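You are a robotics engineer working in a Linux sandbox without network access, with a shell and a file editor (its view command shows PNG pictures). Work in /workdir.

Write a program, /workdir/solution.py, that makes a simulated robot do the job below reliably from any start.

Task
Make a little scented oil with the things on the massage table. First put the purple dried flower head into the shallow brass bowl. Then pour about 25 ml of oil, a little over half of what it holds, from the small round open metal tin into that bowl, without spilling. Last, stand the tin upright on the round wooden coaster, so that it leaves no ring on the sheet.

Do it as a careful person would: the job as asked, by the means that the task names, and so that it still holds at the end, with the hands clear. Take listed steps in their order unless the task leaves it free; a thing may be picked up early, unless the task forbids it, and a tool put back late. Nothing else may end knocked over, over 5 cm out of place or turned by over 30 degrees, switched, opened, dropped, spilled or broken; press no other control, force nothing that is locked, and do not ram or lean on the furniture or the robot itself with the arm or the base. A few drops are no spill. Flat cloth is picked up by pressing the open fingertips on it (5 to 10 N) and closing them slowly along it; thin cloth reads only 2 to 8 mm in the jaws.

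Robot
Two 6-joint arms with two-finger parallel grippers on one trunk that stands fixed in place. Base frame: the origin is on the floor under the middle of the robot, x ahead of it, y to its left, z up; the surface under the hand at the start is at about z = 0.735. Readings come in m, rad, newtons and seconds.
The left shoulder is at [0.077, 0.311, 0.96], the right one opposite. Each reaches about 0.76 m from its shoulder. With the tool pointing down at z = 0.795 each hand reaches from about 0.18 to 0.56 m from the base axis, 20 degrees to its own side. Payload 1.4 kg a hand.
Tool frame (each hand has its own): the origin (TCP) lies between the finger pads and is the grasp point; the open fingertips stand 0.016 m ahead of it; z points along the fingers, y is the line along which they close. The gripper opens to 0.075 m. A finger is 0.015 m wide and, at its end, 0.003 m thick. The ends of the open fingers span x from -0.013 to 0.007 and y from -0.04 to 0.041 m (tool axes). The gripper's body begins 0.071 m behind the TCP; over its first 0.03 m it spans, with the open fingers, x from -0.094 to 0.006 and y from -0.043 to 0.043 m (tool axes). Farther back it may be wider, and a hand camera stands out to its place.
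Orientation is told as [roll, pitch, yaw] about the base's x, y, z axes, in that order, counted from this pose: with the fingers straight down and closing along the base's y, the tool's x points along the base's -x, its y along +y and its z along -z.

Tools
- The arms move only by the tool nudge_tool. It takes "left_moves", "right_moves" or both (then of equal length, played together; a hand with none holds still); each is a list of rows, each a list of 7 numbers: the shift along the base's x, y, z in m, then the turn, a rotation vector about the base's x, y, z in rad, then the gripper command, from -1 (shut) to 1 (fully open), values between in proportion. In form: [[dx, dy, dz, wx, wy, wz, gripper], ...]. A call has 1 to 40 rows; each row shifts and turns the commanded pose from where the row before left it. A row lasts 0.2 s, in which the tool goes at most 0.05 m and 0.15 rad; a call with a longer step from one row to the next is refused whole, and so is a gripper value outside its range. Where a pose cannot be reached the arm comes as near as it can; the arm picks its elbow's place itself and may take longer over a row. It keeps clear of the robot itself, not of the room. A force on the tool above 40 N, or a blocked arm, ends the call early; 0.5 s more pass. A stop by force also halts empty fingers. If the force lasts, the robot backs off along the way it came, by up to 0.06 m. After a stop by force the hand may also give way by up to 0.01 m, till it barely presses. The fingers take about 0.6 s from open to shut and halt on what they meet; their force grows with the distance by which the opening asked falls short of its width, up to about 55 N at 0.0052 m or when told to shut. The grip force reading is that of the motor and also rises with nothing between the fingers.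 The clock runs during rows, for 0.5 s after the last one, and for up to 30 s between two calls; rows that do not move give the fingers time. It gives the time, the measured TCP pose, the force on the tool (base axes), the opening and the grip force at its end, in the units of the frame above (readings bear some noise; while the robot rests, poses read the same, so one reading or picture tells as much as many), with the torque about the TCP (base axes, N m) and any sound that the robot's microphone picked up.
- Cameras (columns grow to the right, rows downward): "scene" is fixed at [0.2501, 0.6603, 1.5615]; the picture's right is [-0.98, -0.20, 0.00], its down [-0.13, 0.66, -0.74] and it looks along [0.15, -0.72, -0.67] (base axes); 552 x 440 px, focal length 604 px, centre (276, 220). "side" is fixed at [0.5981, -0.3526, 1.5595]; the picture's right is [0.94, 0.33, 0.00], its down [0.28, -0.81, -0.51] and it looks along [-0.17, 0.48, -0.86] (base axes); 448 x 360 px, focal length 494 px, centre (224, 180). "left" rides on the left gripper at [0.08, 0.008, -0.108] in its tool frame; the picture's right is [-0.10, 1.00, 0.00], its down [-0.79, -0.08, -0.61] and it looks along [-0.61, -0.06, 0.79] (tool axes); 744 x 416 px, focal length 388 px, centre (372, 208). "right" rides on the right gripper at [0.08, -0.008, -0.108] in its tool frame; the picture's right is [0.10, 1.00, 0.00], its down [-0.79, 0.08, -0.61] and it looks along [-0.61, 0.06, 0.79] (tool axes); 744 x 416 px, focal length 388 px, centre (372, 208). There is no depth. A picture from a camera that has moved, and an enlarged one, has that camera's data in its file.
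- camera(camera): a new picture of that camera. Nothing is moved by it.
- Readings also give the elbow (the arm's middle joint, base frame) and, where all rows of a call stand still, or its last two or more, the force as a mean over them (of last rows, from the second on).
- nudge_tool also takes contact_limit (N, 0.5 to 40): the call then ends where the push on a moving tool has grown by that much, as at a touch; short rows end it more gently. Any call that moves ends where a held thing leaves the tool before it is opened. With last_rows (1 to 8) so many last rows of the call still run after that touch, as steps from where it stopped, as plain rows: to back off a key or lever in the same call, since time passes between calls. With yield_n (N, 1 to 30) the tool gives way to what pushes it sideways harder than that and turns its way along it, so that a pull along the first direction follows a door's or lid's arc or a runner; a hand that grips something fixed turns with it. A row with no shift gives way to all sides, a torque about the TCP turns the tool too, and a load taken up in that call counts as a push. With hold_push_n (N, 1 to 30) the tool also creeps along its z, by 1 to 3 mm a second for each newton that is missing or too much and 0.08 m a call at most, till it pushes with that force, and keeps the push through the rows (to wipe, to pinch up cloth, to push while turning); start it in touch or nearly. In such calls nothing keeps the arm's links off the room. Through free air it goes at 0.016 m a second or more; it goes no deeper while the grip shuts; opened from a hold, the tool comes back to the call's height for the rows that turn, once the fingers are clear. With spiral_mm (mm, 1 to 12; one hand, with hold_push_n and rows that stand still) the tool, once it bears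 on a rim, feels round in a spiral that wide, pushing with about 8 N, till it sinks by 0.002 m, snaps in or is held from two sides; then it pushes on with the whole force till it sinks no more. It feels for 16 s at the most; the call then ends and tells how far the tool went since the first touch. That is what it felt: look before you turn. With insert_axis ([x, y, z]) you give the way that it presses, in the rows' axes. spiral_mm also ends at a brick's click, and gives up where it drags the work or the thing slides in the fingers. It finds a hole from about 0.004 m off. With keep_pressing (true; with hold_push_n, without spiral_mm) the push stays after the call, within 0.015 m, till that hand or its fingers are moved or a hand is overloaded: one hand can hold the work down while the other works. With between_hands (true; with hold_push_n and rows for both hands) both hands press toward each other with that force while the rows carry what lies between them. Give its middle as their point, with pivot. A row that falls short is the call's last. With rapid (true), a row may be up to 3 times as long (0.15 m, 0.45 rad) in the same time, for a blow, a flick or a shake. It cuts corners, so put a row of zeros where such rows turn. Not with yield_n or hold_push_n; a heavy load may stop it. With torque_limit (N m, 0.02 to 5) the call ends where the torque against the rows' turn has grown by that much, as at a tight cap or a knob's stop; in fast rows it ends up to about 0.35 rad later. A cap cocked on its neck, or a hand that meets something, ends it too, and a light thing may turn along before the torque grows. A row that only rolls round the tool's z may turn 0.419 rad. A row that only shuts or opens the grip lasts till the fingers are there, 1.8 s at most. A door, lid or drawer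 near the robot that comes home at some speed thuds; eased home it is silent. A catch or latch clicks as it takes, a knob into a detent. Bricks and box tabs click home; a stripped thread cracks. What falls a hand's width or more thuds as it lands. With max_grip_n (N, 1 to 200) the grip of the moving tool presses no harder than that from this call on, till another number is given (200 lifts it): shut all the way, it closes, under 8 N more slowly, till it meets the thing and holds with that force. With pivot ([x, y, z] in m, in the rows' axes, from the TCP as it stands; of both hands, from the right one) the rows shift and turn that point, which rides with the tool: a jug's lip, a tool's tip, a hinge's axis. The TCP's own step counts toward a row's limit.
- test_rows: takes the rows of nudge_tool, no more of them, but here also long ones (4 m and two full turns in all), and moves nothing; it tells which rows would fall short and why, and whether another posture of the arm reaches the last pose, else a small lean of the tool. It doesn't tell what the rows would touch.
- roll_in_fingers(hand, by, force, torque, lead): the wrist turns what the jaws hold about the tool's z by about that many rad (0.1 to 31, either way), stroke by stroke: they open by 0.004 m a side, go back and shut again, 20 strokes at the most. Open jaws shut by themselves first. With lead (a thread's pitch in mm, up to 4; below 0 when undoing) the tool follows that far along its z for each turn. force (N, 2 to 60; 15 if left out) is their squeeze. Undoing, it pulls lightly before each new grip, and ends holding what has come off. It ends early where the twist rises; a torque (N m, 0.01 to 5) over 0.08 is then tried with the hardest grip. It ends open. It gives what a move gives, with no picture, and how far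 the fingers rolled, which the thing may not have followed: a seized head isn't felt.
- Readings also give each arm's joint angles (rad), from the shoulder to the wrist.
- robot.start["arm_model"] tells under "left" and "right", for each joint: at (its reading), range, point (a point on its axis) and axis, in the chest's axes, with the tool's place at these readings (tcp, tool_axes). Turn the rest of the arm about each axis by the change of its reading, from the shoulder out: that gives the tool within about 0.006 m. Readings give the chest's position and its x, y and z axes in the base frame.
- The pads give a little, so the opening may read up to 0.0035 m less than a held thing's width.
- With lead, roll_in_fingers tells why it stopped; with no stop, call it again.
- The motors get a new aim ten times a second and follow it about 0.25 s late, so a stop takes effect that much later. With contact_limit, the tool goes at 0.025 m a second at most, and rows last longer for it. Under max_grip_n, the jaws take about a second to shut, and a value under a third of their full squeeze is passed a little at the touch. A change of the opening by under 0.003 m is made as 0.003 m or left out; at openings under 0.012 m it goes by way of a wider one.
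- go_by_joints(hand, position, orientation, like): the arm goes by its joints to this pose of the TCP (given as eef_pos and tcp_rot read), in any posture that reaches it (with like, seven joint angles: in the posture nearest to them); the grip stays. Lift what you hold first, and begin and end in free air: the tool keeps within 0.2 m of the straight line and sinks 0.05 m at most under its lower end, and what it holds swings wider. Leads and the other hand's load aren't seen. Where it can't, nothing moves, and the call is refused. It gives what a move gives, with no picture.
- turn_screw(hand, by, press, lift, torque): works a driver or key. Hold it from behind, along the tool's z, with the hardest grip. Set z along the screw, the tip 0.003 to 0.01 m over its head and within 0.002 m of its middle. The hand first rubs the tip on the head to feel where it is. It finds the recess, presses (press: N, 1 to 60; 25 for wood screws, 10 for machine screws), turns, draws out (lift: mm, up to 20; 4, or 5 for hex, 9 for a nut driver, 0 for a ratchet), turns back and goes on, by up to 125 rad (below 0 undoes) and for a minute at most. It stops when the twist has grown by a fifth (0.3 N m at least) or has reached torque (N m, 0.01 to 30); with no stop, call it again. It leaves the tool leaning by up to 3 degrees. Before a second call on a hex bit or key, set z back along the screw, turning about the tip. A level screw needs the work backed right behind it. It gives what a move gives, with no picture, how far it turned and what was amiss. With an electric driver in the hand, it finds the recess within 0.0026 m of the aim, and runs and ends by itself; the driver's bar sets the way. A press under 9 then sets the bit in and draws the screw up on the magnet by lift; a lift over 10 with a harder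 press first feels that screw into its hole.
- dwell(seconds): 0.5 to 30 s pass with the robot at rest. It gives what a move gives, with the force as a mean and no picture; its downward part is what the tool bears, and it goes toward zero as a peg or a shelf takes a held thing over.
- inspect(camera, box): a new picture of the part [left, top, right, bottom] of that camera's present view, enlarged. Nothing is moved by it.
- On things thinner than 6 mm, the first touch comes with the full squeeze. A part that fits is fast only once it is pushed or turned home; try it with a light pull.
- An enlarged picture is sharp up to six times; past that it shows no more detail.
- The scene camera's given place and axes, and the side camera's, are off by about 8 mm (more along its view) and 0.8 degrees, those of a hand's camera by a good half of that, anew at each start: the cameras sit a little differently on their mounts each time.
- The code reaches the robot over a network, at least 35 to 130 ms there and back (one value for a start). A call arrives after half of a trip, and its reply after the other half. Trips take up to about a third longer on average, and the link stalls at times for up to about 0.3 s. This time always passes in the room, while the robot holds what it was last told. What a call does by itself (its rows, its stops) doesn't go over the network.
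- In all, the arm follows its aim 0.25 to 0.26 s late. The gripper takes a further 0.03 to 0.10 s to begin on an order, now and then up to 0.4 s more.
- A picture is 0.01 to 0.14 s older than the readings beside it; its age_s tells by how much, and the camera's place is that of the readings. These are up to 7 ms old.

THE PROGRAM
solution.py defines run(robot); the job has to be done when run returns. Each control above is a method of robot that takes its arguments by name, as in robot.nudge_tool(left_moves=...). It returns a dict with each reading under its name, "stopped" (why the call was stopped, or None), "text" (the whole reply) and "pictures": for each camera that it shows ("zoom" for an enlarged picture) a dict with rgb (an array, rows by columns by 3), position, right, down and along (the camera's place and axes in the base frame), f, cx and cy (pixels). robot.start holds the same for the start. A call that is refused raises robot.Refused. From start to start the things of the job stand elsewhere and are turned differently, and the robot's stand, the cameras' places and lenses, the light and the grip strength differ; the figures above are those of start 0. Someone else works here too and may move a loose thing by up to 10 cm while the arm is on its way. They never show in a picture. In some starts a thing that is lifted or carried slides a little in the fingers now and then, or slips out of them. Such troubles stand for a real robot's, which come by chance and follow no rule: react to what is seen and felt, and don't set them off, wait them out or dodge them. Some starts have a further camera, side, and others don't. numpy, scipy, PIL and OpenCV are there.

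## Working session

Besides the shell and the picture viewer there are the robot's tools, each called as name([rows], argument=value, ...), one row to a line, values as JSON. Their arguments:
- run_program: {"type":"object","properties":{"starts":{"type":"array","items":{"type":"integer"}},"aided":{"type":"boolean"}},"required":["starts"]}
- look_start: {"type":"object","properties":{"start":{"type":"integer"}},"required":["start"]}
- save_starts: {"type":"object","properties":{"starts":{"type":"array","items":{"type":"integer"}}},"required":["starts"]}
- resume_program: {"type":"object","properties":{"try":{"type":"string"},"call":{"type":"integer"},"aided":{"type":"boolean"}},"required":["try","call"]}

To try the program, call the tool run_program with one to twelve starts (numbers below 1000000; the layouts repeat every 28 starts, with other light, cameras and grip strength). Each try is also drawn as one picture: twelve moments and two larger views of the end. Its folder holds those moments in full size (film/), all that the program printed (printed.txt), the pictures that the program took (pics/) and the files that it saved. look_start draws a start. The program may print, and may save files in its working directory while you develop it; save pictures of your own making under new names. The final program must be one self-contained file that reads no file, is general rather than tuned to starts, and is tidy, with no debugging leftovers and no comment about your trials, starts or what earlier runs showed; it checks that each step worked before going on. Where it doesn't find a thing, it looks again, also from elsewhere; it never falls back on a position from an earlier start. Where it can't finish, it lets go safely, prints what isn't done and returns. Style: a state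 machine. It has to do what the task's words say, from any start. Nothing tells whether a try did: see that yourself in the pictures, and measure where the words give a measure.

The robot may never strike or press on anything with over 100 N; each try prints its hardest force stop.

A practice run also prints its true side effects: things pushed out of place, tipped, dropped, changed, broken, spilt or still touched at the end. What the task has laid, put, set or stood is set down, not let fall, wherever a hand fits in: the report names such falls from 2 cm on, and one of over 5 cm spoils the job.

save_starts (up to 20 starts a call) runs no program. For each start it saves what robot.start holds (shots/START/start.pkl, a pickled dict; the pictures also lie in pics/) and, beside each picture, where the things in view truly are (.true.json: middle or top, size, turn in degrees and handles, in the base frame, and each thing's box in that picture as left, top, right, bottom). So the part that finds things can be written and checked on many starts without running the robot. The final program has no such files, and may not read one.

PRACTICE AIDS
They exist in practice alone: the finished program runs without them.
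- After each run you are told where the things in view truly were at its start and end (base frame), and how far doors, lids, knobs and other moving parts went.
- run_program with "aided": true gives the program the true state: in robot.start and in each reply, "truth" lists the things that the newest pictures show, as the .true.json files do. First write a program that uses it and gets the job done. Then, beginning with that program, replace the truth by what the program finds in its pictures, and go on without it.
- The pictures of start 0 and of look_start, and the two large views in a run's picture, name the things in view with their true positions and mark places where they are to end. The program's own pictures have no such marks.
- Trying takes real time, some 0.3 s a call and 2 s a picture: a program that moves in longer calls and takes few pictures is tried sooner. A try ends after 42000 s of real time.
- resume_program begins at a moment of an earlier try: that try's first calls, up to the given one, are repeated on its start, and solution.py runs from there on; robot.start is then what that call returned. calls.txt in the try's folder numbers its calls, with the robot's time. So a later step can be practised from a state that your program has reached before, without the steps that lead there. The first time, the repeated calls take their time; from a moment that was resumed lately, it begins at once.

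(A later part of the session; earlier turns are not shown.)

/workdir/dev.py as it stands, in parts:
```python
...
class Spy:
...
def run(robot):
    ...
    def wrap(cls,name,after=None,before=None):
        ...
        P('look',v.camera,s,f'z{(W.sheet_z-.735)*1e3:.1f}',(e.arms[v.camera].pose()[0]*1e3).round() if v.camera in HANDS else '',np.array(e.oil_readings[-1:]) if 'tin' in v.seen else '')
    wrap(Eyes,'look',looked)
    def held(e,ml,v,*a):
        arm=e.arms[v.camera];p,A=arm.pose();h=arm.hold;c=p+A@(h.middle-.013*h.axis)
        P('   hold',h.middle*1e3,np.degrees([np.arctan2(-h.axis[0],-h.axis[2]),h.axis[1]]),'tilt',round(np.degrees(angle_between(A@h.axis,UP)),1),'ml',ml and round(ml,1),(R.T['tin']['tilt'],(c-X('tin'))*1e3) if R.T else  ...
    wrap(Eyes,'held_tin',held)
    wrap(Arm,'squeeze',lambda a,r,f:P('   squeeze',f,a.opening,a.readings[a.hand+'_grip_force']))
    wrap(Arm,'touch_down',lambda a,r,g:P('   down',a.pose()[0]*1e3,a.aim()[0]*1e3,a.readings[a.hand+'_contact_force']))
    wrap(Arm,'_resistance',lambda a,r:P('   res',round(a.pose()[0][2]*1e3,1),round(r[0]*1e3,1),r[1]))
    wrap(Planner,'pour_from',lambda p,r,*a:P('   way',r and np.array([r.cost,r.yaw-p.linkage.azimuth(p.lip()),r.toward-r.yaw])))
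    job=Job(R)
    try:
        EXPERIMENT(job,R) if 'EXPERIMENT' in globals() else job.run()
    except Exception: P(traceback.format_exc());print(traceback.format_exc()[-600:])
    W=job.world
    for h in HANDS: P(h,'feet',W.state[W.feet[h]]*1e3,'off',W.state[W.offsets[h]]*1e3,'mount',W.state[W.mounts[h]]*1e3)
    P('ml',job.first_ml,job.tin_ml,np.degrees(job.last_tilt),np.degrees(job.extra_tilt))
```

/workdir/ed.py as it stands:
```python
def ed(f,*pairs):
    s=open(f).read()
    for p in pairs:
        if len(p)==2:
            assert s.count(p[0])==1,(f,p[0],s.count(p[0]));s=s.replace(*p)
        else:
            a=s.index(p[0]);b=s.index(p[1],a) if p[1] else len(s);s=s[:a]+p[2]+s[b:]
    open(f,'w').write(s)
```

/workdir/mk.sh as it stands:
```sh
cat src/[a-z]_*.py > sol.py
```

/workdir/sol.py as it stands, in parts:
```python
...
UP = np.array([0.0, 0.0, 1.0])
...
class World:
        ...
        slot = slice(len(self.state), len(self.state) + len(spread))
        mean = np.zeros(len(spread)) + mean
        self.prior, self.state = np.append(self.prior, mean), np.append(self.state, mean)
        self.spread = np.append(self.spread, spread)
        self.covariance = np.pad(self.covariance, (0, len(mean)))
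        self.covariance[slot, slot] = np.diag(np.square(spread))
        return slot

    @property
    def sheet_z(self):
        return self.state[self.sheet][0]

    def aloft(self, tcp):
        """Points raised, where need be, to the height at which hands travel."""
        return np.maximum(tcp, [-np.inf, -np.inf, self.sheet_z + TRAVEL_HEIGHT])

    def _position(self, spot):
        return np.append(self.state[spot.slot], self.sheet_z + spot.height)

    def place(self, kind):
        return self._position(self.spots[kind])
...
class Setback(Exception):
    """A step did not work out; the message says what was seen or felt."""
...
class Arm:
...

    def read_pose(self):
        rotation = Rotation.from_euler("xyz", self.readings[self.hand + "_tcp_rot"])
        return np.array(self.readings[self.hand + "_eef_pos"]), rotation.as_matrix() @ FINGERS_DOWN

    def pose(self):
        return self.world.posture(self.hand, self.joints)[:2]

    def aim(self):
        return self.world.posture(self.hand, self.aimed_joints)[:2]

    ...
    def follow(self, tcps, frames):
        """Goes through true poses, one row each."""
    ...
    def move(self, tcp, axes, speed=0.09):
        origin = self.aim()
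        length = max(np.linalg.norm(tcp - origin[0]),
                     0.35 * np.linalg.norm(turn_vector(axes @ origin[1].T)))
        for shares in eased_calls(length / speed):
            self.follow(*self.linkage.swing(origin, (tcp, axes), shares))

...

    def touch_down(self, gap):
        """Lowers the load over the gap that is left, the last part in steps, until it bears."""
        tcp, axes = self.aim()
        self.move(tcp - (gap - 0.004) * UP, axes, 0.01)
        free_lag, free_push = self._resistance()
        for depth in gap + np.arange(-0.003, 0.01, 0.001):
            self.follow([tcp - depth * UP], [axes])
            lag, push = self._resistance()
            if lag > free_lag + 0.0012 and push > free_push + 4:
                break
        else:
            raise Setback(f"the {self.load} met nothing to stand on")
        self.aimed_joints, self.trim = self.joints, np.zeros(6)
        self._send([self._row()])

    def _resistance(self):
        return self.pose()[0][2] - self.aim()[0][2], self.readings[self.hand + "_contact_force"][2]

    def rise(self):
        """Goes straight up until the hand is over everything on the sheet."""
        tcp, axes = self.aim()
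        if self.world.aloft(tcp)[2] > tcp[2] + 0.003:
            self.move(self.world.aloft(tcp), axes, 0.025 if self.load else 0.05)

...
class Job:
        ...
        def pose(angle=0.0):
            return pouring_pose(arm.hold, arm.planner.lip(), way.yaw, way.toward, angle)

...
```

View /workdir/runs/008_start4/film.png

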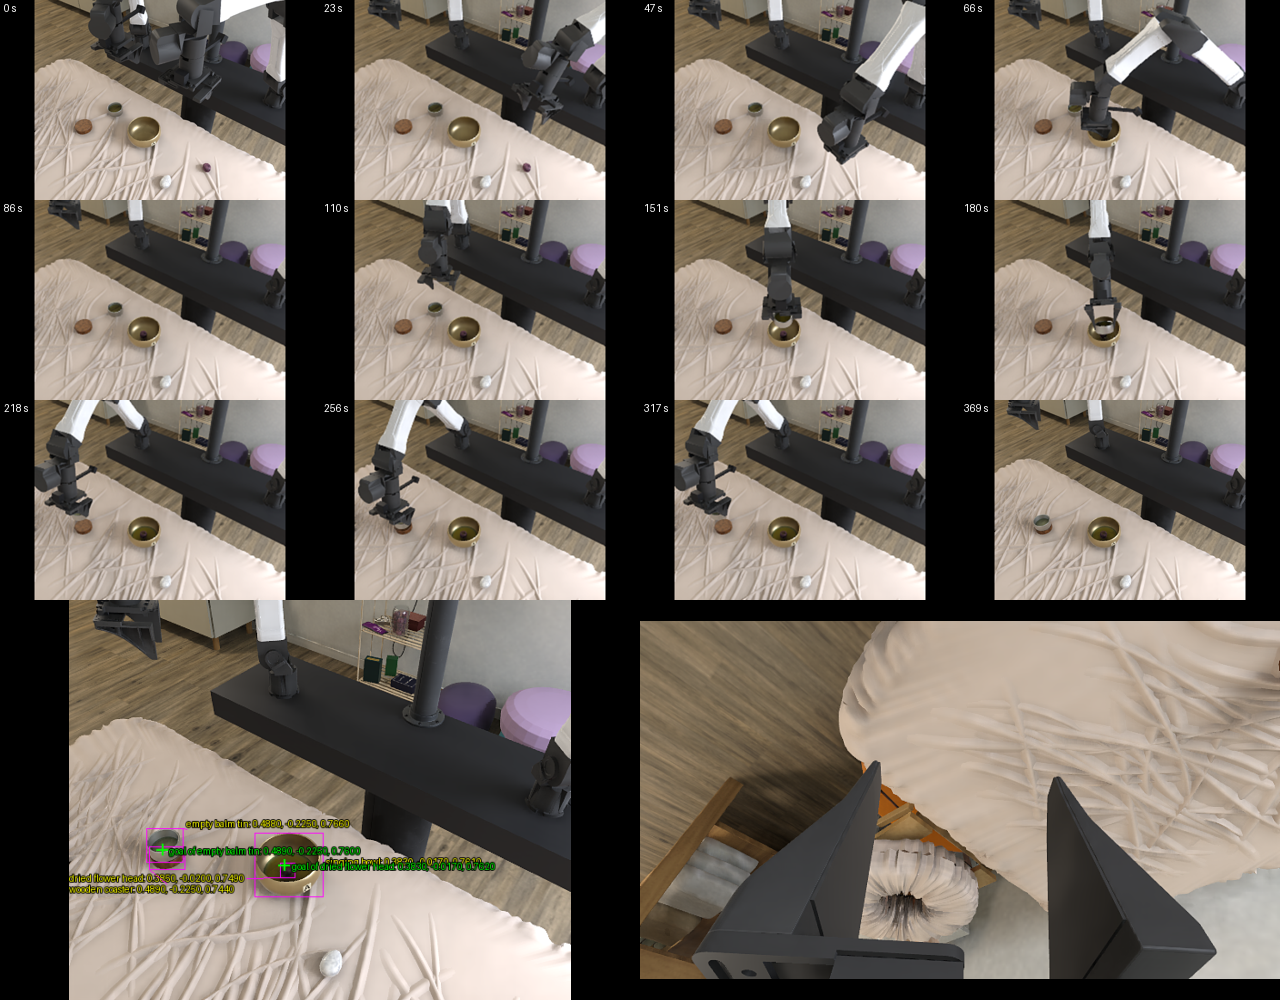

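```bash
cd /workdir && cut -c1-170 runs/008_start7/dev.txt | head -150; tail -32 runs/008_start7/dev.txt | cut -c1-170
```

```text
  0     0 look left F[ 7.6 12.7] z0.1 [308. 375. 995.] 
  0     0 look right B[-4.2 -2.4] C[7.1 2.1] F[-4.4  2.7] z-0.1 [ 297. -292.  997.] 
  1     0 look scene T[-10.4   2.8] B[-8.5  2.5] C[-8.5  1.4] F[-8.2  3.5] z-0.3  [30.8]
  2     0 look side T[-9.1  3.6] B[-7.3  3.4] C[-7.7  2.4] F[-7.2  4.7] z-0.4  [30.6]
  2     0 == take_stock
  3     2 == pick_flower
  6    11 look right t[-14.3   3.6] B[-12.5   3.3] C[-12.9   2.6] F[-12.5   5.3] z-0.3 [277. -45. 892.] 
  8    15 look right t[-17.6   4.4] b[-14.8   3.8] C[-16.1   3. ] F[-14.9   5.2] z0.3 [464.   1. 843.] 
 11    26 look right t[-17.5   4.2] b[-14.5   3.9] c[-15.8   2.8] F[-14.6   5.1] z0.4 [486. -24. 840.] 
 14    34 look right t[-16.7   4.4] b[-14.2   4. ] c[-15.2   3.1] F[-14.5   5.5] z0.7 [479. -10. 820.] 
 23    42 look right t[-17.1   4.6] b[-14.5   4. ] c[-15.6   3.1] F[-14.9   5.3] z1.0 [477.  -6. 781.] 
 29    48 look right t[-17.5   4.5] b[-14.8   4. ] c[-16.   3.] F[-15.2   5.2] z1.1 [477.  -7. 763.] 
 37    54 look right t[-17.6   4.4] b[-14.8   3.9] c[-16.2   2.9] F[-15.3   5. ] z1.2 [477.  -7. 757.] 
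 39    59    squeeze 4 0.0207 8.1
 41    63 look right t[-17.6   4.4] b[-14.8   3.9] c[-16.2   2.9] z1.2 [474.  -7. 831.] 
 41    63 == put_flower
 43    68 look right t[-17.1   3.5] B[-14.3   3.1] C[-15.7   2. ] z1.4 [ 349. -130.  837.] 
 49    74 look right t[-17.2   3.7] B[-14.5   3.3] C[-15.8   2.2] z1.3 [ 350. -132.  809.] 
 59    84 look right t[-17.1   4.1] B[-14.5   3.8] C[-15.6   2.7] z1.3 [ 348. -131.  771.] 
 62    87 look right t[-17.    4.1] B[-14.5   3.9] C[-15.4   2.7] z1.3 [ 349. -131.  764.] 
 63    88 == take_stock
 66    94 == check_flower
 67    94 look right t[-17.2   3.9] B[-14.6   3.7] C[-15.5   2.5] z1.2 [ 348. -131.  834.] 
 67    94 == take_stock
 68    95 == pick_tin
 71   101 look right T[-17.5   2.5] b[-15.2   3.1] C[-16.1   1.8] z1.6 [ 414. -198.  893.] [31.]
 74   105 look right T[-16.3   2.2] b[-14.4   3.2] C[-15.    1.5] z1.7 [ 473. -213.  898.] [30.8]
 77   111 look right T[-15.6   0.5] B[-14.3   2.2] C[-14.2   0.4] z1.2 [ 424. -411.  841.] [31.]
 80   122 look right t[-14.7   0.4] b[-13.7   2.2] C[-13.4   0.7] z1.1 [ 466. -232.  841.] 
 83   125 look right T[-15.3   0.5] b[-14.1   2.2] C[-13.9   0.7] z1.1 [ 403. -261.  841.] [31.5]
 87   133 look right T[-15.1   0.4] b[-13.9   2.1] c[-13.8   0.6] z1.0 [ 490. -441.  819.] [31.]
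 90   136 look right T[-15.    0.4] b[-13.9   2.1] c[-13.8   0.6] z0.9 [ 488. -440.  788.] [31.]
101   145 look right T[-14.8   0.8] b[-13.8   2.3] c[-13.7   0.8] z0.8 [ 487. -439.  761.] [31.]
106   149 look right T[-14.8   0.7] b[-13.7   2.1] c[-13.8   0.7] z0.6 [ 489. -439.  758.] [31.]
108   152    squeeze 6 0.0575 5.9
109   153    squeeze 20 0.0573 16.3
111   158 look right b[-13.7   2.1] c[-13.8   0.7] z0.6 [ 487. -438.  830.] 
112   158    hold [-6.7  1.1 -4.6] [12.6 -0. ] tilt 0.1 ml 31.7 (1, array([-13.5,   2.3,   1.5])) 0.0573 16.2
112   158 == take_stock
112   158 == pour
112   158    way [0.9 0.  3.1]
114   167 look right b[-13.8   2.1] C[-13.9   0.8] z0.7 [ 374. -122.  877.] 
115   167    hold [-6.8  0.8 -4.4] [10.2 -0.1] tilt 1.8 ml 31.5 (1, array([-13.7,   2.5,   0.8])) 0.0568 16.7
121   174 look right B[-13.9   2.1] C[-14.   1.] z0.8 [ 375. -118.  839.] 
122   174    hold [-6.4  0.4 -4.5] [10.4 -0. ] tilt 0.2 ml 26.5 (1, array([-15.,   2.,   1.])) 0.0568 16.5
125   177 look right b[-14.    2.1] C[-14.    1.1] z0.8 [ 375. -118.  820.] 
126   177    hold [-6.3  0.4 -4.2] [10.5 -0.1] tilt 0.2 ml 31.5 (0, array([-15.3,   2.8,   0.4])) 0.0568 16.6
128   183 look right b[-14.    2.1] C[-14.    1.1] z0.8 [ 373. -119.  824.] 
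129   183    hold [-6.8  0.4 -4. ] [10.1 -0. ] tilt 14.2 ml 27.9 (14, array([-14.5,   2.4,   1. ])) 0.0568 16.0
131   188 look right b[-14.    2.2] C[-14.    1.1] z0.8 [ 373. -119.  828.] 
132   188    hold [-6.1  0.4 -4.3] [10.4  0.2] tilt 22.9 ml 27.2 (23, array([-14.8,   1.2,   1.4])) 0.0568 16.8
134   193 look right b[-13.9   2.2] C[-13.9   1. ] z0.9 [ 373. -119.  833.] 
135   193    hold [-6.   0.4 -5. ] [10.5 -0.2] tilt 32.2 ml None (32, array([-14.6,   0.6,   2.6])) 0.0568 16.9
137   197 look right b[-13.9   2.2] C[-13.9   1. ] z1.0 [ 372. -120.  836.] 
138   197    hold [-6.3  0.6 -4.1] [10.  -0.2] tilt 42.3 ml None (42, array([-14.5,   0.6,   1.9])) 0.0568 16.6
140   202 look right b[-13.9   2.2] c[-13.9   1. ] z1.0 [ 369. -121.  841.] 
141   202    hold [-6.5  0.4 -3.6] [10.2 -0.1] tilt 51.2 ml None (51, array([-14.7,   1.2,   2.1])) 0.0568 16.7
152   225 look right b[-13.9   2.2] C[-14.   1.] z1.0 [ 373. -118.  820.] 
153   225    hold [-6.7 -1.3 -3.9] [10.2  0. ] tilt 0.1 ml 2.3 (1, array([-14.9,   2.1,   0.9])) 0.0568 16.2
153   225 == stand_tin
157   234 look right b[-13.5   2.5] C[-13.2   1.1] z1.1 [ 548. -235.  836.] 
158   234    hold [-5.7 -1.1 -4.5] [10.3 -0.1] tilt 0.2 ml 7.0 (1, array([-9.5,  0.9,  0.8])) 0.0568 15.8
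160   238 look right b[-13.5   2.5] c[-13.2   1.1] z1.1 [ 549. -235.  799.] 
161   238    hold [-5.7 -1.1 -4.3] [10.3 -0.2] tilt 0.3 ml 6.8 (1, array([-10.9,   0. ,   0.6])) 0.0568 16.4
168   244 look right b[-13.5   2.5] c[-13.2   1.1] z1.1 [ 548. -235.  788.] 
169   244    hold [-6.2  0.9 -4.4] [10.3 -0.1] tilt 0.3 ml 7.5 (1, array([-11.9,   2.7,   1. ])) 0.0568 16.3
170   247    res 780.7 2.0 1.2
171   247    res 780.7 3.0 1.0
172   248    res 779.7 3.1 0.5
173   249    res 778.8 3.1 2.0
174   250    res 778.1 3.4 1.9
175   250    res 777.1 3.4 0.5
176   251    res 775.2 2.5 1.5
177   252    res 774.3 2.6 0.9
178   253    res 774.3 3.6 2.3
179   254    res 774.3 4.6 3.6
180   254    res 774.3 5.6 2.1
181   255    res 774.3 6.6 3.0
182   256    res 774.3 7.6 3.3
183   256    res 773.3 7.7 3.3
183   256 SETBACK stand_tin the tin met nothing to stand on
183   256 == take_stock
184   261 == stand_tin
187   264 look right b[-13.5   2.5] c[-13.2   1.1] z1.1 [ 546. -234.  828.] 
188   264    hold [-6.8 -1.6 -5. ] [10.  -0.2] tilt 0.7 ml 7.0 (1, array([-9.3,  0.8,  1.9])) 0.0568 16.4
191   268 look right b[-13.5   2.5] c[-13.2   1.1] z1.1 [ 548. -234.  799.] 
192   268    hold [-6.   0.4 -4.5] [10.2 -0.1] tilt 0.1 ml 7.2 (1, array([-11. ,   2.9,   1. ])) 0.0568 16.9
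202   277 look right b[-13.5   2.5] c[-13.2   1.1] z1.1 [ 548. -237.  785.] 
203   277    hold [-5.7  1.1 -4.4] [10.1 -0.3] tilt 0.2 ml 7.0 (1, array([-11.9,   3. ,   2. ])) 0.0568 16.1
204   280    res 782.5 4.0 0.3
205   280    res 780.8 3.3 0.3
206   281    res 779.8 3.4 0.9
207   282    res 778.9 3.4 0.6
208   282    res 777.7 3.2 1.0
209   283    res 777.7 4.2 1.0
210   284    res 776.5 4.0 0.9
211   285    res 776.5 5.0 1.0
212   286    res 774.7 4.2 0.5
213   286    res 774.7 5.2 2.5
214   287    res 774.7 6.2 3.2
215   288    res 773.7 6.3 2.0
216   288    res 773.7 7.3 3.5
217   289    res 773.7 8.3 2.8
217   289 SETBACK stand_tin the tin met nothing to stand on
217   289 == take_stock
218   294 == stand_tin
221   297 look right b[-13.6   2.5] C[-8.5  3.3] z1.1 [ 549. -236.  832.] 
222   297    hold [-6.2  0.5 -4.5] [ 9.9 -0.1] tilt 0.1 ml 7.0 (1, array([-9.7,  3.2,  1.3])) 0.0568 16.6
230   305 look right b[-13.6   2.5] c[-8.5  3.3] z1.1 [ 553. -233.  799.] 
231   305    hold [-5.8  0.8 -4.3] [10.  -0.1] tilt 0.3 ml 7.0 (1, array([-9.2,  3.3,  2. ])) 0.0568 16.9
241   313 look right b[-13.6   2.5] c[-8.5  3.3] z1.1 [ 553. -234.  785.] 
242   313    hold [-5.8 -1.3 -4.3] [ 9.9 -0. ] tilt 0.2 ml 7.0 (1, array([-9.9,  1.4,  0.8])) 0.0568 16.5
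243   316    res 780.7 2.0 1.8
244   317    res 779.7 2.1 1.8
245   317    res 779.7 3.1 1.8
246   318    res 778.5 2.9 1.3
247   319    res 778.0 3.4 1.8
248   320    res 775.7 2.0 1.3
249   320    res 774.5 1.8 2.0
250   321    res 774.4 2.8 2.0
251   322    res 774.4 3.8 2.9
252   323    res 774.4 4.8 2.9
253   323    res 774.4 5.8 3.1
254   324    res 773.5 5.9 3.4
255   325    res 773.8 7.1 3.1
256   326    res 773.8 8.1 3.7
256   326 SETBACK stand_tin the tin met nothing to stand on
256   326 == take_stock
257   330 == stand_tin
260   333 look right b[-13.6   2.5] C[-7.6  3.1] z1.1 [ 553. -235.  830.] 
261   333    hold [-6.1  0.4 -4.6] [ 9.7 -0.1] tilt 0.6 ml 7.0 (2, array([-7.9,  2.7,  1.5])) 0.0568 16.1
271   343 look right b[-13.6   2.5] c[-7.6  3.1] z1.1 [ 554. -234.  798.] 
272   343    hold [-5.3  1.5 -4.1] [ 9.9 -0.2] tilt 0.3 ml 6.6 (1, array([-9.4,  3.9,  1.3])) 0.0568 16.4
282   351 look right b[-13.6   2.5] c[-7.6  3.1] z1.1 [ 552. -235.  781.] 
283   351    hold [-6.2 -0.8 -5.1] [ 9.8 -0.2] tilt 0.7 ml 7.2 (1, array([-9.6,  1.7,  1.4])) 0.0568 16.4
284   354    res 777.5 -1.5 -0.6
285   355    res 777.9 -0.0 0.4
286   356    res 777.9 1.0 0.5
287   356    res 777.5 1.5 0.3
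288   357    res 777.9 2.9 2.6
289   358    res 777.4 3.5 0.7
290   359    res 777.4 4.5 1.2
291   359    res 776.5 4.5 1.1
292   360    res 775.5 4.5 1.2
293   361    res 774.8 4.8 1.3
294   362    res 773.8 4.8 2.5
295   362    res 773.8 5.8 2.4
296   363    res 773.8 6.8 3.2
297   364    res 773.8 7.8 2.5
297   364 SETBACK stand_tin the tin met nothing to stand on
684   737    res 763.0 5.7 3.8
685   737    res 763.0 6.7 4.8
686   738    res 763.0 7.7 4.4
687   739    res 762.2 7.9 5.0
688   740    res 762.2 8.9 5.5
689   740    res 762.2 9.9 6.4
690   741    res 761.8 10.5 6.3
691   742    res 761.8 11.5 6.2
692   743    res 761.4 12.1 5.9
693   743    res 761.4 13.1 6.9
694   744    res 760.6 13.3 7.0
695   745    res 760.6 14.3 7.8
695   745 SETBACK withdraw the tin met nothing to stand on
695   745 == withdraw
699   758    res 767.3 8.0 4.6
700   758    res 766.8 8.5 3.6
701   759    res 766.9 9.6 5.7
702   760    res 766.4 10.1 5.9
703   761    res 766.4 11.1 7.0
704   762    res 766.4 12.1 6.6
705   762    res 765.6 12.3 7.5
706   763    res 765.6 13.3 6.8
707   764    res 764.7 13.4 7.5
708   765    res 764.7 14.4 7.3
709   765    res 764.7 15.4 7.8
710   766    res 764.5 16.2 8.2
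711   767    res 764.5 17.2 8.2
712   768    res 764.1 17.8 9.4
713   768    down [ 494.1 -440.9  770. ] [ 491.1 -440.3  764.1] [-1.8, 0.9, 0.5]
716   778 left feet [-0.3 -0.2 -0.1 -0.1  1.2 -0.2] off [-1.3  0.8  3.1 19.4 -0.  25.3] mount [-0.3 -0.4 -0.3  0.4 -0.4  0.3]
716   778 right feet [  3.5  -0.1  -3.1  -1.3 -11.1  -1.9] off [-11.9  -4.    2.   69.9 -42.5  18. ] mount [-0.3  3.1  4.2 -2.9  8.9  0.9]
716   778 ml 30.915131926873556 6.728194572120938 51.81198094259327 0.0
```

```bash
cd /workdir && grep -E "hold|==|SETB" runs/008_start7/dev.txt | cut -c1-150 | tail -75 | grep -v "== take\|== stand"; sed -n '/== withdraw/,$p' runs/008_start7/dev.txt | head -5; grep -v "nudge\|camera\|inspect" runs/008_start7/calls.txt | head
```

```text
222   297    hold [-6.2  0.5 -4.5] [ 9.9 -0.1] tilt 0.1 ml 7.0 (1, array([-9.7,  3.2,  1.3])) 0.0568 16.6
231   305    hold [-5.8  0.8 -4.3] [10.  -0.1] tilt 0.3 ml 7.0 (1, array([-9.2,  3.3,  2. ])) 0.0568 16.9
242   313    hold [-5.8 -1.3 -4.3] [ 9.9 -0. ] tilt 0.2 ml 7.0 (1, array([-9.9,  1.4,  0.8])) 0.0568 16.5
256   326 SETBACK stand_tin the tin met nothing to stand on
261   333    hold [-6.1  0.4 -4.6] [ 9.7 -0.1] tilt 0.6 ml 7.0 (2, array([-7.9,  2.7,  1.5])) 0.0568 16.1
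272   343    hold [-5.3  1.5 -4.1] [ 9.9 -0.2] tilt 0.3 ml 6.6 (1, array([-9.4,  3.9,  1.3])) 0.0568 16.4
283   351    hold [-6.2 -0.8 -5.1] [ 9.8 -0.2] tilt 0.7 ml 7.2 (1, array([-9.6,  1.7,  1.4])) 0.0568 16.4
297   364 SETBACK stand_tin the tin met nothing to stand on
302   371    hold [-6.   1.  -4.6] [ 9.8 -0.2] tilt 0.6 ml 7.0 (1, array([-7.5,  3.7,  2.1])) 0.0568 17.1
313   381    hold [-6.   0.5 -4.5] [ 9.9 -0.1] tilt 0.4 ml 7.0 (1, array([-8.4,  2.1,  2.1])) 0.0568 16.6
318   385    hold [-6.2  0.2 -4.3] [ 9.9 -0. ] tilt 0.1 ml 7.0 (1, array([-9.9,  1.9,  0.8])) 0.0568 16.7
332   397 SETBACK stand_tin the tin met nothing to stand on
337   405    hold [-6.1  0.7 -4.4] [ 9.9 -0.1] tilt 0.6 ml 7.2 (1, array([-6.4,  3.7,  2.4])) 0.0568 16.3
348   414    hold [-6.5  0.6 -4.8] [ 9.6 -0.2] tilt 0.1 ml 6.8 (1, array([-8.7,  3. ,  2.3])) 0.0568 16.4
359   423    hold [-5.8  0.8 -4.3] [ 9.8 -0.1] tilt 0.7 ml 7.0 (1, array([-9.1,  3.4,  2.3])) 0.0568 16.6
373   435 SETBACK stand_tin the tin met nothing to stand on
378   443    hold [-6.1  0.8 -4.3] [ 9.8 -0.1] tilt 0.3 ml 7.0 (1, array([-6.7,  3.7,  2. ])) 0.0568 15.8
389   452    hold [-6.2 -1.5 -4.7] [ 9.7 -0. ] tilt 0.3 ml 7.0 (1, array([-8.3,  0.7,  1.6])) 0.0568 16.8
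400   461    hold [-5.9  0.9 -4.3] [ 9.8 -0. ] tilt 0.4 ml 7.2 (1, array([-9.4,  4.1,  1.4])) 0.0568 16.3
414   473 SETBACK stand_tin the tin met nothing to stand on
419   481    hold [-5.7 -1.1 -4.2] [ 9.5 -0.1] tilt 0.2 ml 7.2 (1, array([-6.2,  1. ,  1.9])) 0.0568 16.6
429   490    hold [-6.1 -0.4 -4.5] [ 9.4 -0.2] tilt 0.2 ml 7.2 (1, array([-8.5,  1.6,  1.9])) 0.0568 17.2
435   494    hold [-4.5 -0.5 -2.6] [ 9.7 -0. ] tilt 0.2 ml 5.9 (1, array([-8.9,  1.3,  0.5])) 0.0568 16.6
449   507 SETBACK stand_tin the tin met nothing to stand on
453   512    hold [-5.8 -1.3 -3.8] [ 9.1 -0.1] tilt 0.3 ml 7.0 (1, array([-5.3,  1.2,  1.4])) 0.0568 16.6
464   522    hold [-6.2 -0.7 -4.9] [ 9.1 -0.1] tilt 0.1 ml 7.0 (1, array([-7.9,  1.2,  2. ])) 0.0568 16.4
469   526    hold [-6.1 -0.9 -4.6] [ 9.1 -0.2] tilt 0.1 ml 7.2 (1, array([-9. ,  1.4,  0.7])) 0.0568 16.1
483   539 SETBACK stand_tin the tin met nothing to stand on
488   546    hold [-5.8 -1.4 -4.2] [ 9.1 -0.1] tilt 0.4 ml 7.2 (1, array([-4.4,  1.6,  1.8])) 0.0568 16.3
499   556    hold [-6.  -0.1 -3.9] [ 9.1 -0. ] tilt 0.2 ml 6.6 (1, array([-8.5,  3.3,  1.2])) 0.0568 16.4
510   564    hold [-5.9 -1.2 -4.4] [ 9.2 -0.2] tilt 0.4 ml 7.0 (1, array([-8.2,  1.2,  2. ])) 0.0568 16.5
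524   576 SETBACK stand_tin the tin met nothing to stand on
529   584    hold [-6.2 -0.6 -4.5] [ 9. -0.] tilt 0.0 ml 7.0 (1, array([-5.2,  1.7,  1.4])) 0.0568 16.8
540   594    hold [-6.7  0.2 -5. ] [ 9.  -0.1] tilt 0.1 ml 3.9 (1, array([-8.4,  2.8,  1.9])) 0.0568 16.5
551   602    hold [-5.7 -1.3 -4.1] [ 9.2 -0.1] tilt 1.1 ml 2.5 (2, array([-8.5,  0.4,  1.6])) 0.0568 16.5
565   614 SETBACK stand_tin the tin met nothing to stand on
570   622    hold [-6.4  0.3 -4.7] [9. 0.] tilt 0.2 ml 7.0 (1, array([-4. ,  2.3,  2. ])) 0.0568 16.7
578   629    hold [-5.8  1.3 -4.8] [9.  0.1] tilt 0.1 ml 7.5 (1, array([-7.8,  4. ,  1.4])) 0.0568 16.5
589   638    hold [-5.3 -0.7  1.6] [10.9 -0.2] tilt 2.5 ml 7.0 (3, array([-7.7,  1.6,  1.7])) 0.0568 15.9
603   650 SETBACK stand_tin the tin met nothing to stand on
607   656    hold [-5.2  0.7  2. ] [10.7 -0. ] tilt 0.7 ml 7.2 (2, array([-7.1,  2.7,  1.4])) 0.0568 16.7
617   665    hold [-5.6  0.2  1.1] [10.8  0. ] tilt 0.1 ml 7.0 (1, array([-9.6,  2.7,  2.3])) 0.0568 16.7
626   672    hold [-5.9  1.6  1.6] [10.6  0. ] tilt 0.2 ml 8.8 (1, array([-10.3,   3.4,   0.8])) 0.0568 16.5
640   684 SETBACK stand_tin the tin met nothing to stand on
644   690    hold [-5.6  0.7  1.6] [10.6 -0. ] tilt 0.4 ml 7.0 (1, array([-7. ,  2.6,  2. ])) 0.0568 16.3
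655   700    hold [-5.3 -0.1  1.9] [10.7 -0. ] tilt 0.3 ml 7.0 (1, array([-9.8,  2.4,  1.9])) 0.0568 16.7
664   707    hold [-5.2 -0.6  2.2] [10.8  0. ] tilt 0.2 ml 7.0 (1, array([-9.5,  2. ,  1.3])) 0.0568 15.9
678   719 SETBACK stand_tin the tin met nothing to stand on
678   719 == withdraw
695   745 SETBACK withdraw the tin met nothing to stand on
695   745 == withdraw
678   719 == withdraw
682   735    res 763.0 3.7 3.8
683   736    res 763.0 4.7 3.8
684   737    res 763.0 5.7 3.8
685   737    res 763.0 6.7 4.8
149 214.8 s dwell
151 225.1 s dwell
```

```bash
cd /workdir && python3 - <<'E'
from ed import ed
ed('src/f_arm.py',
("    def touch_down(self, gap):","    def rise(self):",'''    def touch_down(self, gap):
        """Lowers the load over the gap that is left, in steps, until the hand follows no more."""
        tcp, axes = self.aim()
        goal = tcp - gap * UP
        self.move(goal + 0.003 * UP, axes, 0.01)
        free_push, heights = self.push, []
        for depth in np.arange(-0.002, 0.014, 0.001):
            self.follow([goal - depth * UP], [axes])
            heights.append(self.pose()[0][2] - goal[2])
            stalled = len(heights) > 3 and heights[-4] - heights[-1] < 0.0008
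            if self.push > free_push + 6 or (stalled and heights[-1] < 0.0015):
                break
        self.move(goal + heights[-1] * UP, axes, 0.01)
        if abs(heights[-1]) > 0.007:
            raise Setback(f"the {self.load} came to rest {1000 * heights[-1]:.0f} mm off its height")

'''),
('''    def read_pose(self):''','''    @property
    def push(self):
        return self.readings[self.hand + "_contact_force"][2]

    def read_pose(self):'''))
ed('dev.py',("    wrap(Arm,'_resistance'","    wrap(Planner","""    wrap(Arm,'follow',lambda a,r,t,f:len(t)==1 and P('   res',round(a.pose()[0][2]*1e3,1),round(a.aim()[0][2]*1e3,1),a.push))
"""))
E
cat > show.py <<'E'
import sys,re,glob
# short digest of dev.txt
for d in sys.argv[1:]:
  for f in sorted(glob.glob(f'runs/{d}*/dev.txt')):
    print('#####',f);L=open(f).read().splitlines();last=None;res=[]
    for i,l in enumerate(L):
        nxt=L[i+1] if i+1<len(L) else ''
        if ' res ' in l: res.append(l.split()[3]+'/'+l.split()[5]);continue
        if res: print('         res',' '.join(res));res=[]
        if '== take_stock' in l: continue
        if ' look ' in l and not ('squeeze' in nxt or 'SETBACK' in nxt or 'withdraw' in nxt): continue
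        if ' hold ' in l and 'SETB' not in l:
            v=[float(x) for x in re.findall(r'-?\d+\.?\d*',l.split('hold')[1].split('tilt')[0])]
            ch=last is None or max(abs(v[0]-last[0]),abs(v[2]-last[2]),abs(v[3]-last[3]),abs(v[4]-last[4]))>2
            last=v
            if not(ch or '==' in nxt or ' res ' in nxt or 'SETB' in nxt or float(l.split('tilt')[1].split()[0])>47): continue
        if 'feet' in l: continue
        print(l[:175])
E
sh mk.sh && cat sol.py dev.py > solution.py && python3 -c "import solution"
```

```text
(no output)
```

run_program(starts=[0,1,2,3,5,6], aided=true)

```text
start 0: the program ran to its end; ended at 318 s after 213 calls; force stops 0; side effects: none; picture: runs/009_start0/film.png
truly, at the start (base frame, m): dried flower head middle [0.487, 0.063, 0.745], turned 71.0 degrees; singing bowl middle [0.376, 0.026, 0.761], turned -120.0 degrees; empty balm tin middle [0.541, -0.117, 0.748], turned -114.0 degrees; wooden coaster middle [0.686, -0.021, 0.744], turned 79.0 degrees; knee bolster middle [0.45, 0.75, 0.85]; neck pillow middle [0.26, 0.81, 0.841]
truly, at the end (base frame, m): dried flower head middle [0.377, 0.024, 0.749], turned 45.0 degrees; singing bowl middle [0.376, 0.026, 0.761], turned -120.0 degrees; empty balm tin middle [0.688, -0.019, 0.766], turned -112.0 degrees; wooden coaster middle [0.686, -0.021, 0.744], turned 79.0 degrees
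truly, parts that move: ribbon fringe turns from 0 (shut) to 70 (open) degrees: -0 at the start, -0 to -0 on the way, -0 at the end; ribbon fringe turns from 0 (shut) to 70 (open) degrees: -0 at the start, -0 to -0 on the way, -0 at the end
Done (about 24 ml poured)

start 1: the program ran to its end; ended at 304 s after 187 calls; force stops 0; side effects: none; picture: runs/009_start1/film.png
truly, at the start (base frame, m): dried flower head middle [0.421, -0.067, 0.745], turned -43.0 degrees; singing bowl middle [0.479, -0.342, 0.761], turned 108.0 degrees; empty balm tin middle [0.524, -0.496, 0.748], turned 119.0 degrees; wooden coaster middle [0.658, -0.33, 0.744], turned 112.0 degrees
truly, at the end (base frame, m): dried flower head middle [0.479, -0.344, 0.749], turned -94.0 degrees; singing bowl middle [0.479, -0.342, 0.761], turned 108.0 degrees; empty balm tin middle [0.658, -0.33, 0.766], turned 148.0 degrees; wooden coaster middle [0.658, -0.33, 0.744], turned 113.0 degrees; neck pillow middle [0.36, 0.76, 0.841]; knee bolster middle [0.55, 0.7, 0.85]
truly, parts that move: cradle clamp lever turns from 0 (shut) to 80 (open) degrees: 0 at the start, 0 to 0 on the way, 0 at the end; face cradle turns from -15 (shut) to 20 (open) degrees: 0 at the start, 0 to 0 on the way, 0 at the end
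Done (about 24 ml poured)

start 2: the program ran to its end; ended at 289 s after 188 calls; force stops 0; side effects: none; picture: runs/009_start2/film.png
truly, at the start (base frame, m): dried flower head middle [0.48, 0.075, 0.745], turned 37.0 degrees; singing bowl middle [0.486, -0.123, 0.761], turned 25.0 degrees; empty balm tin middle [0.584, -0.345, 0.748], turned -30.0 degrees; wooden coaster middle [0.624, -0.1, 0.744], turned -56.0 degrees; neck pillow middle [0.36, 0.81, 0.841]; knee bolster middle [0.55, 0.75, 0.85]
truly, at the end (base frame, m): dried flower head middle [0.491, -0.122, 0.749], turned 17.0 degrees; singing bowl middle [0.486, -0.123, 0.761], turned 25.0 degrees; empty balm tin middle [0.624, -0.097, 0.766], turned -5.0 degrees; wooden coaster middle [0.624, -0.1, 0.744], turned -56.0 degrees; neck pillow middle [0.36, 0.81, 0.841]; knee bolster middle [0.55, 0.75, 0.85]
Done (about 24 ml poured)

start 3: the program ran to its end; ended at 323 s after 196 calls; force stops 0; side effects: none; picture: runs/009_start3/film.png
truly, at the start (base frame, m): dried flower head middle [0.462, 0.238, 0.745], turned 156.0 degrees; singing bowl middle [0.477, 0.069, 0.761], turned -66.0 degrees; empty balm tin middle [0.484, -0.28, 0.748], turned -96.0 degrees; wooden coaster middle [0.695, -0.154, 0.744], turned -115.0 degrees; knee bolster middle [0.45, 0.75, 0.85]; neck pillow middle [0.26, 0.81, 0.841]
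truly, at the end (base frame, m): dried flower head middle [0.481, 0.07, 0.749], turned 118.0 degrees; singing bowl middle [0.477, 0.069, 0.761], turned -66.0 degrees; empty balm tin middle [0.698, -0.153, 0.766], turned -86.0 degrees; wooden coaster middle [0.695, -0.154, 0.744], turned -115.0 degrees; neck pillow middle [0.26, 0.81, 0.841]; knee bolster middle [0.45, 0.75, 0.85]
Done (about 24 ml poured)

start 5: the program ran to its end; ended at 278 s after 173 calls; force stops 0; side effects: none; picture: runs/009_start5/film.png
truly, at the start (base frame, m): dried flower head middle [0.479, 0.097, 0.745], turned 175.0 degrees; singing bowl middle [0.367, -0.016, 0.761], turned -15.0 degrees; empty balm tin middle [0.384, -0.183, 0.748], turned -121.0 degrees; wooden coaster middle [0.612, -0.153, 0.744], turned -61.0 degrees; neck pillow middle [0.31, 0.76, 0.841]; knee bolster middle [0.5, 0.7, 0.85]; howlite stone middle [0.487, 0.15, 0.746], turned 0.0 degrees
truly, at the end (base frame, m): dried flower head middle [0.364, -0.019, 0.749], turned 148.0 degrees; singing bowl middle [0.367, -0.016, 0.761], turned -15.0 degrees; empty balm tin middle [0.614, -0.153, 0.766], turned -117.0 degrees; wooden coaster middle [0.612, -0.153, 0.744], turned -61.0 degrees; neck pillow middle [0.31, 0.76, 0.841]; knee bolster middle [0.5, 0.7, 0.85]
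Done (about 24 ml poured)

start 6: the program ran to its end; ended at 103 s after 58 calls; force stops 0; side effects: none; picture: runs/009_start6/film.png
truly, at the start (base frame, m): dried flower head middle [0.622, 0.15, 0.745], turned -24.0 degrees; singing bowl middle [0.525, 0.082, 0.761], turned 73.0 degrees; empty balm tin middle [0.426, -0.016, 0.748], turned -8.0 degrees; wooden coaster middle [0.489, -0.149, 0.744], turned 75.0 degrees
truly, at the end (base frame, m): dried flower head middle [0.622, 0.149, 0.745], turned -27.0 degrees; singing bowl middle [0.608, 0.033, 0.761], turned 71.0 degrees; empty balm tin middle [0.426, -0.016, 0.748], turned -8.0 degrees; wooden coaster middle [0.489, -0.149, 0.744], turned 75.0 degrees; face cushion middle [0.15, -0.714, 0.723]; face cradle middle [0.158, -0.705, 0.677], turned to 0.0 degrees (shut -15.0, open 20.0)
truly, parts that move: face cradle turns from -15 (shut) to 20 (open) degrees: 0 at the start, 0 to 0 on the way, 0 at the end
put_flower: the bowl does not show where it was
put_flower: the bowl is out of the left hand's reach
put_flower: the bowl is out of the left hand's reach
put_flower: the bowl is out of the left hand's reach
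put_flower: the bowl is out of the left hand's reach
put_flower: the bowl is out of the left hand's reach
put_flower: the bowl is out of the left hand's reach
put_flower: the bowl is out of the left hand's reach
put_flower: the bowl is out of the left hand's reach
put_flower: the bowl is out of the left hand's reach
put_flower: the bowl is out of the left hand's reach
put_flower: the bowl is out of the left hand's reach
put_flower: the bowl is out of the left hand's reach
put_flower: the bowl is out of the left hand's reach
Not done: flower in the bowl, oil poured, tin on the coaster (about 0 ml poured)
```

```bash
cd /workdir && python3 show.py 009_start[01235]; head -30 runs/009_start6/dev.txt | cut -c1-150
```

```text
##### runs/009_start0/dev.txt
  5     2 == pick_flower
 49    62 look left t[7.2 1.9] b[8.2 1.4] c[5.8 1. ] F[ 7.7 -0. ] z1.5 [492.  62. 758.] 
 51    66    squeeze 4 0.0208 5.7
 54    70 == put_flower
 76   102 == check_flower
 79   104 == pick_tin
113   166 look right t[ 8.8 -0.8] b[ 8.9 -1.2] c[ 7.7 -1.6] z0.1 [ 542. -120.  755.] 
115   170    squeeze 6 0.059 8.7
116   171    squeeze 20 0.0588 16.1
119   176    hold [-6.4 -1.2 -0.5] [52.4  1. ] tilt 3.4 ml None (2, array([ 7.7, -2.4,  0.6])) 0.0588 16.2
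119   176 == pour
119   176    way [0.5 0.  0. ]
149   214    hold [-6.7  1.2  0. ] [50.2  0.2] tilt 23.0 ml None (24, array([ 8.9, -1.9,  0.6])) 0.0588 16.3
158   229    hold [-6.9  1.2  1. ] [54.   0.7] tilt 52.7 ml None (49, array([ 9.7, -2.3,  0. ])) 0.0588 15.9
169   253    hold [-5.9 -1.2 -2.5] [51.8  0.2] tilt 2.0 ml None (3, array([ 7. , -4.7,  0.8])) 0.0588 15.9
169   253 == stand_tin
174   266    hold [-4.4 -1.9  0.7] [52.2  0.3] tilt 0.4 ml None (1, array([5.5, 1.7, 1.6])) 0.0588 16.1
185   276    hold [-7.  -1.6 -0.7] [52.3  0.5] tilt 0.6 ml None (1, array([ 7.7, -1.7,  0.2])) 0.0588 16.0
194   284    hold [-7.   1.7 -0.6] [52.3  0.2] tilt 0.2 ml None (2, array([ 7.4,  0.1, -0.2])) 0.0588 16.0
         res 778.2/0.2 777.8/1.6 775.7/1.4 774.7/1.3 774.2/1.3 774.0/-1.5 773.5/1.1 773.5/1.2
204   296    down [693.  -22.  773.6] [689.9 -22.5 773.5] [8.1, 3.2, -0.7]
207   302 == check_tin
212   309 look right T[9.7 4.6] b[ 9.6 -0.7] c[ 7.7 -1.2] z0.0 [ 557. -168.  898.] [7.5]
212   309 == withdraw
213   318 ml 31.028374168363936 7.473987938365016 51.81198094259327 2.0944854433966844
##### runs/009_start1/dev.txt
  3     2 == pick_flower
 24    53 look right t[-7.4  1.2] b[-6.4 -0.5] c[-7.3  1.4] F[-8.9  1.7] z-0.3 [410. -68. 756.] 
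 26    57    squeeze 4 0.0213 5.8
 28    61 == put_flower
 44    87 == check_flower
 47    88 == pick_tin
 84   153 look right T[-6.8 -0.1] b[-6.2 -0.5] c[-5.7  0.5] z0.5 [ 514. -493.  758.] [31.]
 86   157    squeeze 6 0.0585 9.2
 87   158    squeeze 20 0.0583 16.3
 90   162    hold [-5.7 -0.4 -0.5] [27.2  0.2] tilt 1.1 ml 31.3 (1, array([-7.3, -0.4,  1.4])) 0.0583 15.6
 90   162 == pour
 90   162    way [ 0.8 -0.8 -0.3]
125   210    hold [-6.1 -0.4 -0.3] [27.7 -0. ] tilt 51.6 ml None (51, array([-6.8,  0.7,  2.3])) 0.0583 16.3
133   231    hold [-5.4  1.1 -1.7] [27.   0.3] tilt 0.6 ml 7.0 (0, array([-6.3,  1.4,  1. ])) 0.0581 15.7
133   231 == stand_tin
159   260    hold [-5.9  2.4 -1. ] [27.3  0.1] tilt 0.2 ml 3.6 (0, array([-5.1,  2.7,  2.1])) 0.0581 16.9
         res 785.6/0.4 785.6/0.2 783.2/0.6 783.3/0.0 782.2/1.2 782.3/0.1 782.4/0.5 781.3/1.5 780.2/1.2 779.1/1.8 779.4/1.1 777.9/1.8 777.5/1.7 774.8/1.0 775.4/2.4 775.5/2.3
177   278    down [ 648.9 -328.6  778.6] [ 648.2 -327.9  775.3] [-6.4, -0.3, -0.7]
180   284 == check_tin
186   297 look right T[-4.9  1.1] b[-5.4 -0.5] c[-4.5  0.3] z0.8 [ 579. -332.  843.] [6.8]
186   297 == withdraw
187   304 ml 31.028374168363936 7.0210189724035015 51.81198094259327 0.8425583391849604
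##### runs/009_start2/dev.txt
  3     2 == pick_flower
 37    57 look right t[ 3.6 -1.3] b[ 4.  -1.8] c[ 3.8 -1.2] F[ 1.9 -1.2] z0.0 [477.  70. 755.] 
 39    61    squeeze 4 0.0179 6.9
 41    66 == put_flower
 71   101 == check_flower
 73   102 == pick_tin
108   152 look right t[ 1.9 -1.7] b[ 2.9 -1.5] c[ 2.3 -1.8] z-0.5 [ 581. -346.  755.] 
110   155    squeeze 6 0.0593 7.3
111   156    squeeze 20 0.0589 20.8
114   161    hold [-5.5 -1.4 -1.6] [30.  0.] tilt 1.2 ml None (1, array([ 1.9, -3.4,  0.3])) 0.0589 20.2
114   161 == pour
114   161    way [0.9 0.9 0.3]
139   207    hold [-5.3  0.2 -2.4] [30.6  0.2] tilt 51.9 ml None (51, array([ 0.8, -1.7,  0.8])) 0.0589 20.3
147   227    hold [-3.9 -0.8 -2.7] [30.1  0.1] tilt 0.5 ml 6.8 (1, array([ 2.8, -3.6, -0.6])) 0.0589 20.4
147   227 == stand_tin
169   255    hold [-4.2  0.7 -1.8] [30.1  0.1] tilt 0.3 ml None (0, array([ 0.7, -1.3, -0.5])) 0.0589 19.9
         res 776.6/1.3 776.1/2.4 776.2/1.2 773.9/1.1 773.9/0.8 773.7/2.5 774.0/2.8
178   265    down [ 623.  -101.   774.6] [ 622.  -102.1  774. ] [-2.7, -0.7, 0.6]
181   270 == check_tin
187   282 look right T[ 2.5 -1.7] b[ 2.2 -1.6] c[ 1.5 -2. ] z-0.2 [ 562. -129.  841.] [6.3]
187   282 == withdraw
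188   289 ml 30.801889685383173 6.794534489422737 52.4853423965281 0.8657908227127029
##### runs/009_start3/dev.txt
  3     2 == pick_flower
 22    44 look left t[-4.8 -0.5] b[-4.5 -1.2] c[-4.4 -0.5] F[-5.1  0.6] z-0.3 [453. 239. 756.] 
 24    49    squeeze 4 0.0185 5.8
 26    53 == put_flower
 58    91 == check_flower
 61    92 == pick_tin
 92   164 look right t[-4.3 -3. ] b[-4.5 -2. ] C[-4.  -1.8] z0.8 [ 472. -283.  755.] 
 94   168    squeeze 6 0.059 8.4
 95   169    squeeze 20 0.0588 18.0
 98   174    hold [-9.7 -0.6 -0.2] [41.8  0.2] tilt 1.5 ml None (1, array([-4.5, -4.1,  1.7])) 0.0588 18.0
 98   174 == pour
 98   174    way [ 1.5 -0.6 -0.6]
138   230    hold [-9.8 -0.9 -0.1] [41.9  0.1] tilt 52.2 ml None (52, array([-3.9, -2.5,  1.5])) 0.0586 18.4
152   256    hold [-8.7  0.9 -0.6] [41.8  0.3] tilt 0.7 ml None (1, array([-5.4, -0.9,  0.5])) 0.0586 19.2
152   256 == stand_tin
176   286    hold [-9.  -1.1  0.1] [41.8  0.2] tilt 0.4 ml None (0, array([-3.7, -3.6,  1. ])) 0.0586 18.3
         res 779.0/1.4 779.2/2.7 776.1/1.2 776.2/1.4 774.4/0.9 774.2/1.1 774.2/2.4 774.2/0.4
186   298    down [ 686.9 -157.6  774.1] [ 683.8 -157.5  774.2] [-2.3, 0.4, 0.1]
189   304 == check_tin
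195   315 look right T[-2.5 -1.6] b[-4.  -1.9] c[-4. -1.] z0.6 [ 620. -143.  846.] [5.9]
195   315 == withdraw
196   323 ml 30.801889685383173 6.501416119918482 52.4853423965281 0.0
##### runs/009_start5/dev.txt
  5     2 == pick_flower
 35    52 look right t[ 2.6 -2.6] b[ 2.6 -3. ] c[ 3.  -2.2] F[ 3.4 -1. ] z-0.4 [480.  90. 756.] 
 37    56    squeeze 4 0.0206 7.0
 39    61 == put_flower
 60    89 == check_flower
 62    90 == pick_tin
 95   142 look right T[ 1.3 -2.4] b[ 1.6 -2.2] C[ 2.1 -2.6] z-0.3 [ 381. -186.  755.] [31.]
 97   146    squeeze 6 0.0594 6.8
 98   147    squeeze 20 0.0592 21.2
101   152    hold [-6.9 -0.1 -3.7] [25.2 -0. ] tilt 0.9 ml 31.5 (1, array([ 1.8, -1.8,  0.3])) 0.0592 20.8
101   152 == pour
101   152    way [1.  0.8 0.3]
127   196    hold [-6.5  0.4 -4.5] [25.6  0.1] tilt 52.3 ml None (52, array([-0.8, -2. ,  0.6])) 0.059 20.2
139   220    hold [-6.1 -0.6 -2.9] [22.8 -0.5] tilt 2.2 ml 1.8 (1, array([ 0.9, -1.2, -1.3])) 0.059 20.9
139   220 == stand_tin
145   235    hold [-6.6 -1.8 -4.6] [25.3  0.3] tilt 3.3 ml 1.8 (3, array([ 1.2, -2.8,  0.6])) 0.059 21.0
155   244    hold [-5.  -1.1 -3.6] [25.5  0.3] tilt 0.1 ml 1.4 (0, array([ 0.4, -2.8,  0.3])) 0.059 20.3
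         res 774.1/-0.3 774.1/0.5 773.2/0.6 774.1/1.7 773.0/2.2 773.0/2.2
163   254    down [ 611.  -155.4  773.8] [ 610.1 -155.1  773. ] [-4.1, -0.4, -0.5]
166   259 == check_tin
172   270 look right T[ 1.9 -1.4] b[ 0.4 -2.5] c[ 1.7 -2.6] z-0.2 [ 603. -146.  844.] [5.7]
172   270 == withdraw
173   278 ml 30.801889685383173 6.501416119918482 52.4853423965281 0.0
  0     0 look left B[-30.2 -21.8] z-0.5 [255. 471. 998.] 
  1     0 look right B[-6.  -3.7] C[-22.6  -0.1] z-0.2 [ 300. -136.  994.] 
  1     0 look scene B[-13.6   2.6] C[-9.6  3.3] F[-13.7   4.4] z-0.3  
  2     0 look side T[-7.9  1. ] B[-10.    1.8] C[-7.2  1.8] F[-10.5   3.4] z-0.0  [30.6]
  2     0 == take_stock
  3     2 == pick_flower
  7    14 look left T[-5.2 -2.1] B[-6.6 -2. ] C[-5.5 -1.6] F[-6.8 -0.9] z0.4 [497. 154. 895.] [31.]
 10    19 look left T[-3.5 -1.2] B[-4.3 -1.8] C[-4.3 -1.3] F[-4.2 -1. ] z0.5 [582. 359. 900.] [31.5]
 13    24 look left T[-2.8 -1.2] B[-3.5 -2.1] C[-3.9 -1.5] F[-3.6 -1.4] z0.5 [406. 135. 837.] [31.3]
 16    31 look left t[-4.3 -1.8] b[-88.3  45.7] c[-5.  -1.7] F[-5.7 -0.9] z0.6 [611. 143. 820.] 
 21    37 look left t[-4.1 -1.7] b[-88.3  45.8] c[-4.9 -1.5] F[-5.9 -0.8] z0.8 [609. 146. 782.] 
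 32    48 look left t[-3.8 -1.6] b[-87.9  45.8] c[-4.7 -1.5] F[-5.4 -0.8] z0.6 [611. 148. 765.] 
 36    52 look left t[-3.7 -1.6] b[-87.7  45.8] c[-4.6 -1.5] F[-5.2 -0.9] z0.7 [610. 147. 758.] 
 38    57    squeeze 4 0.0175 7.3
 40    62 look left t[-3.7 -1.6] b[-87.7  45.8] c[-4.6 -1.5] z0.7 [609. 147. 833.] 
 40    62 == put_flower
 42    69 look left t[-3.8 -1.6] b[-87.8  45.8] C[-4.6 -1.7] z0.7 [515.  83. 838.] 
 42    69 SETBACK put_flower the bowl does not show where it was
 42    69 == take_stock
 44    69 look scene T[-3.4 -1.4] B[-4.4 -1.7] C[-4.2 -1.6] z0.5  [30.6]
 46    69 look side T[-3.6 -1.6] B[-4.1 -1.8] C[-4.4 -1.8] z0.5  [30.6]
 46    69 == put_flower
 46    69 SETBACK put_flower the bowl is out of the left hand's reach
 46    69 == take_stock
 46    69 == put_flower
 46    69 SETBACK put_flower the bowl is out of the left hand's reach
 46    69 == take_stock
 46    69 == put_flower
 46    69 SETBACK put_flower the bowl is out of the left hand's reach
 46    69 == take_stock
```

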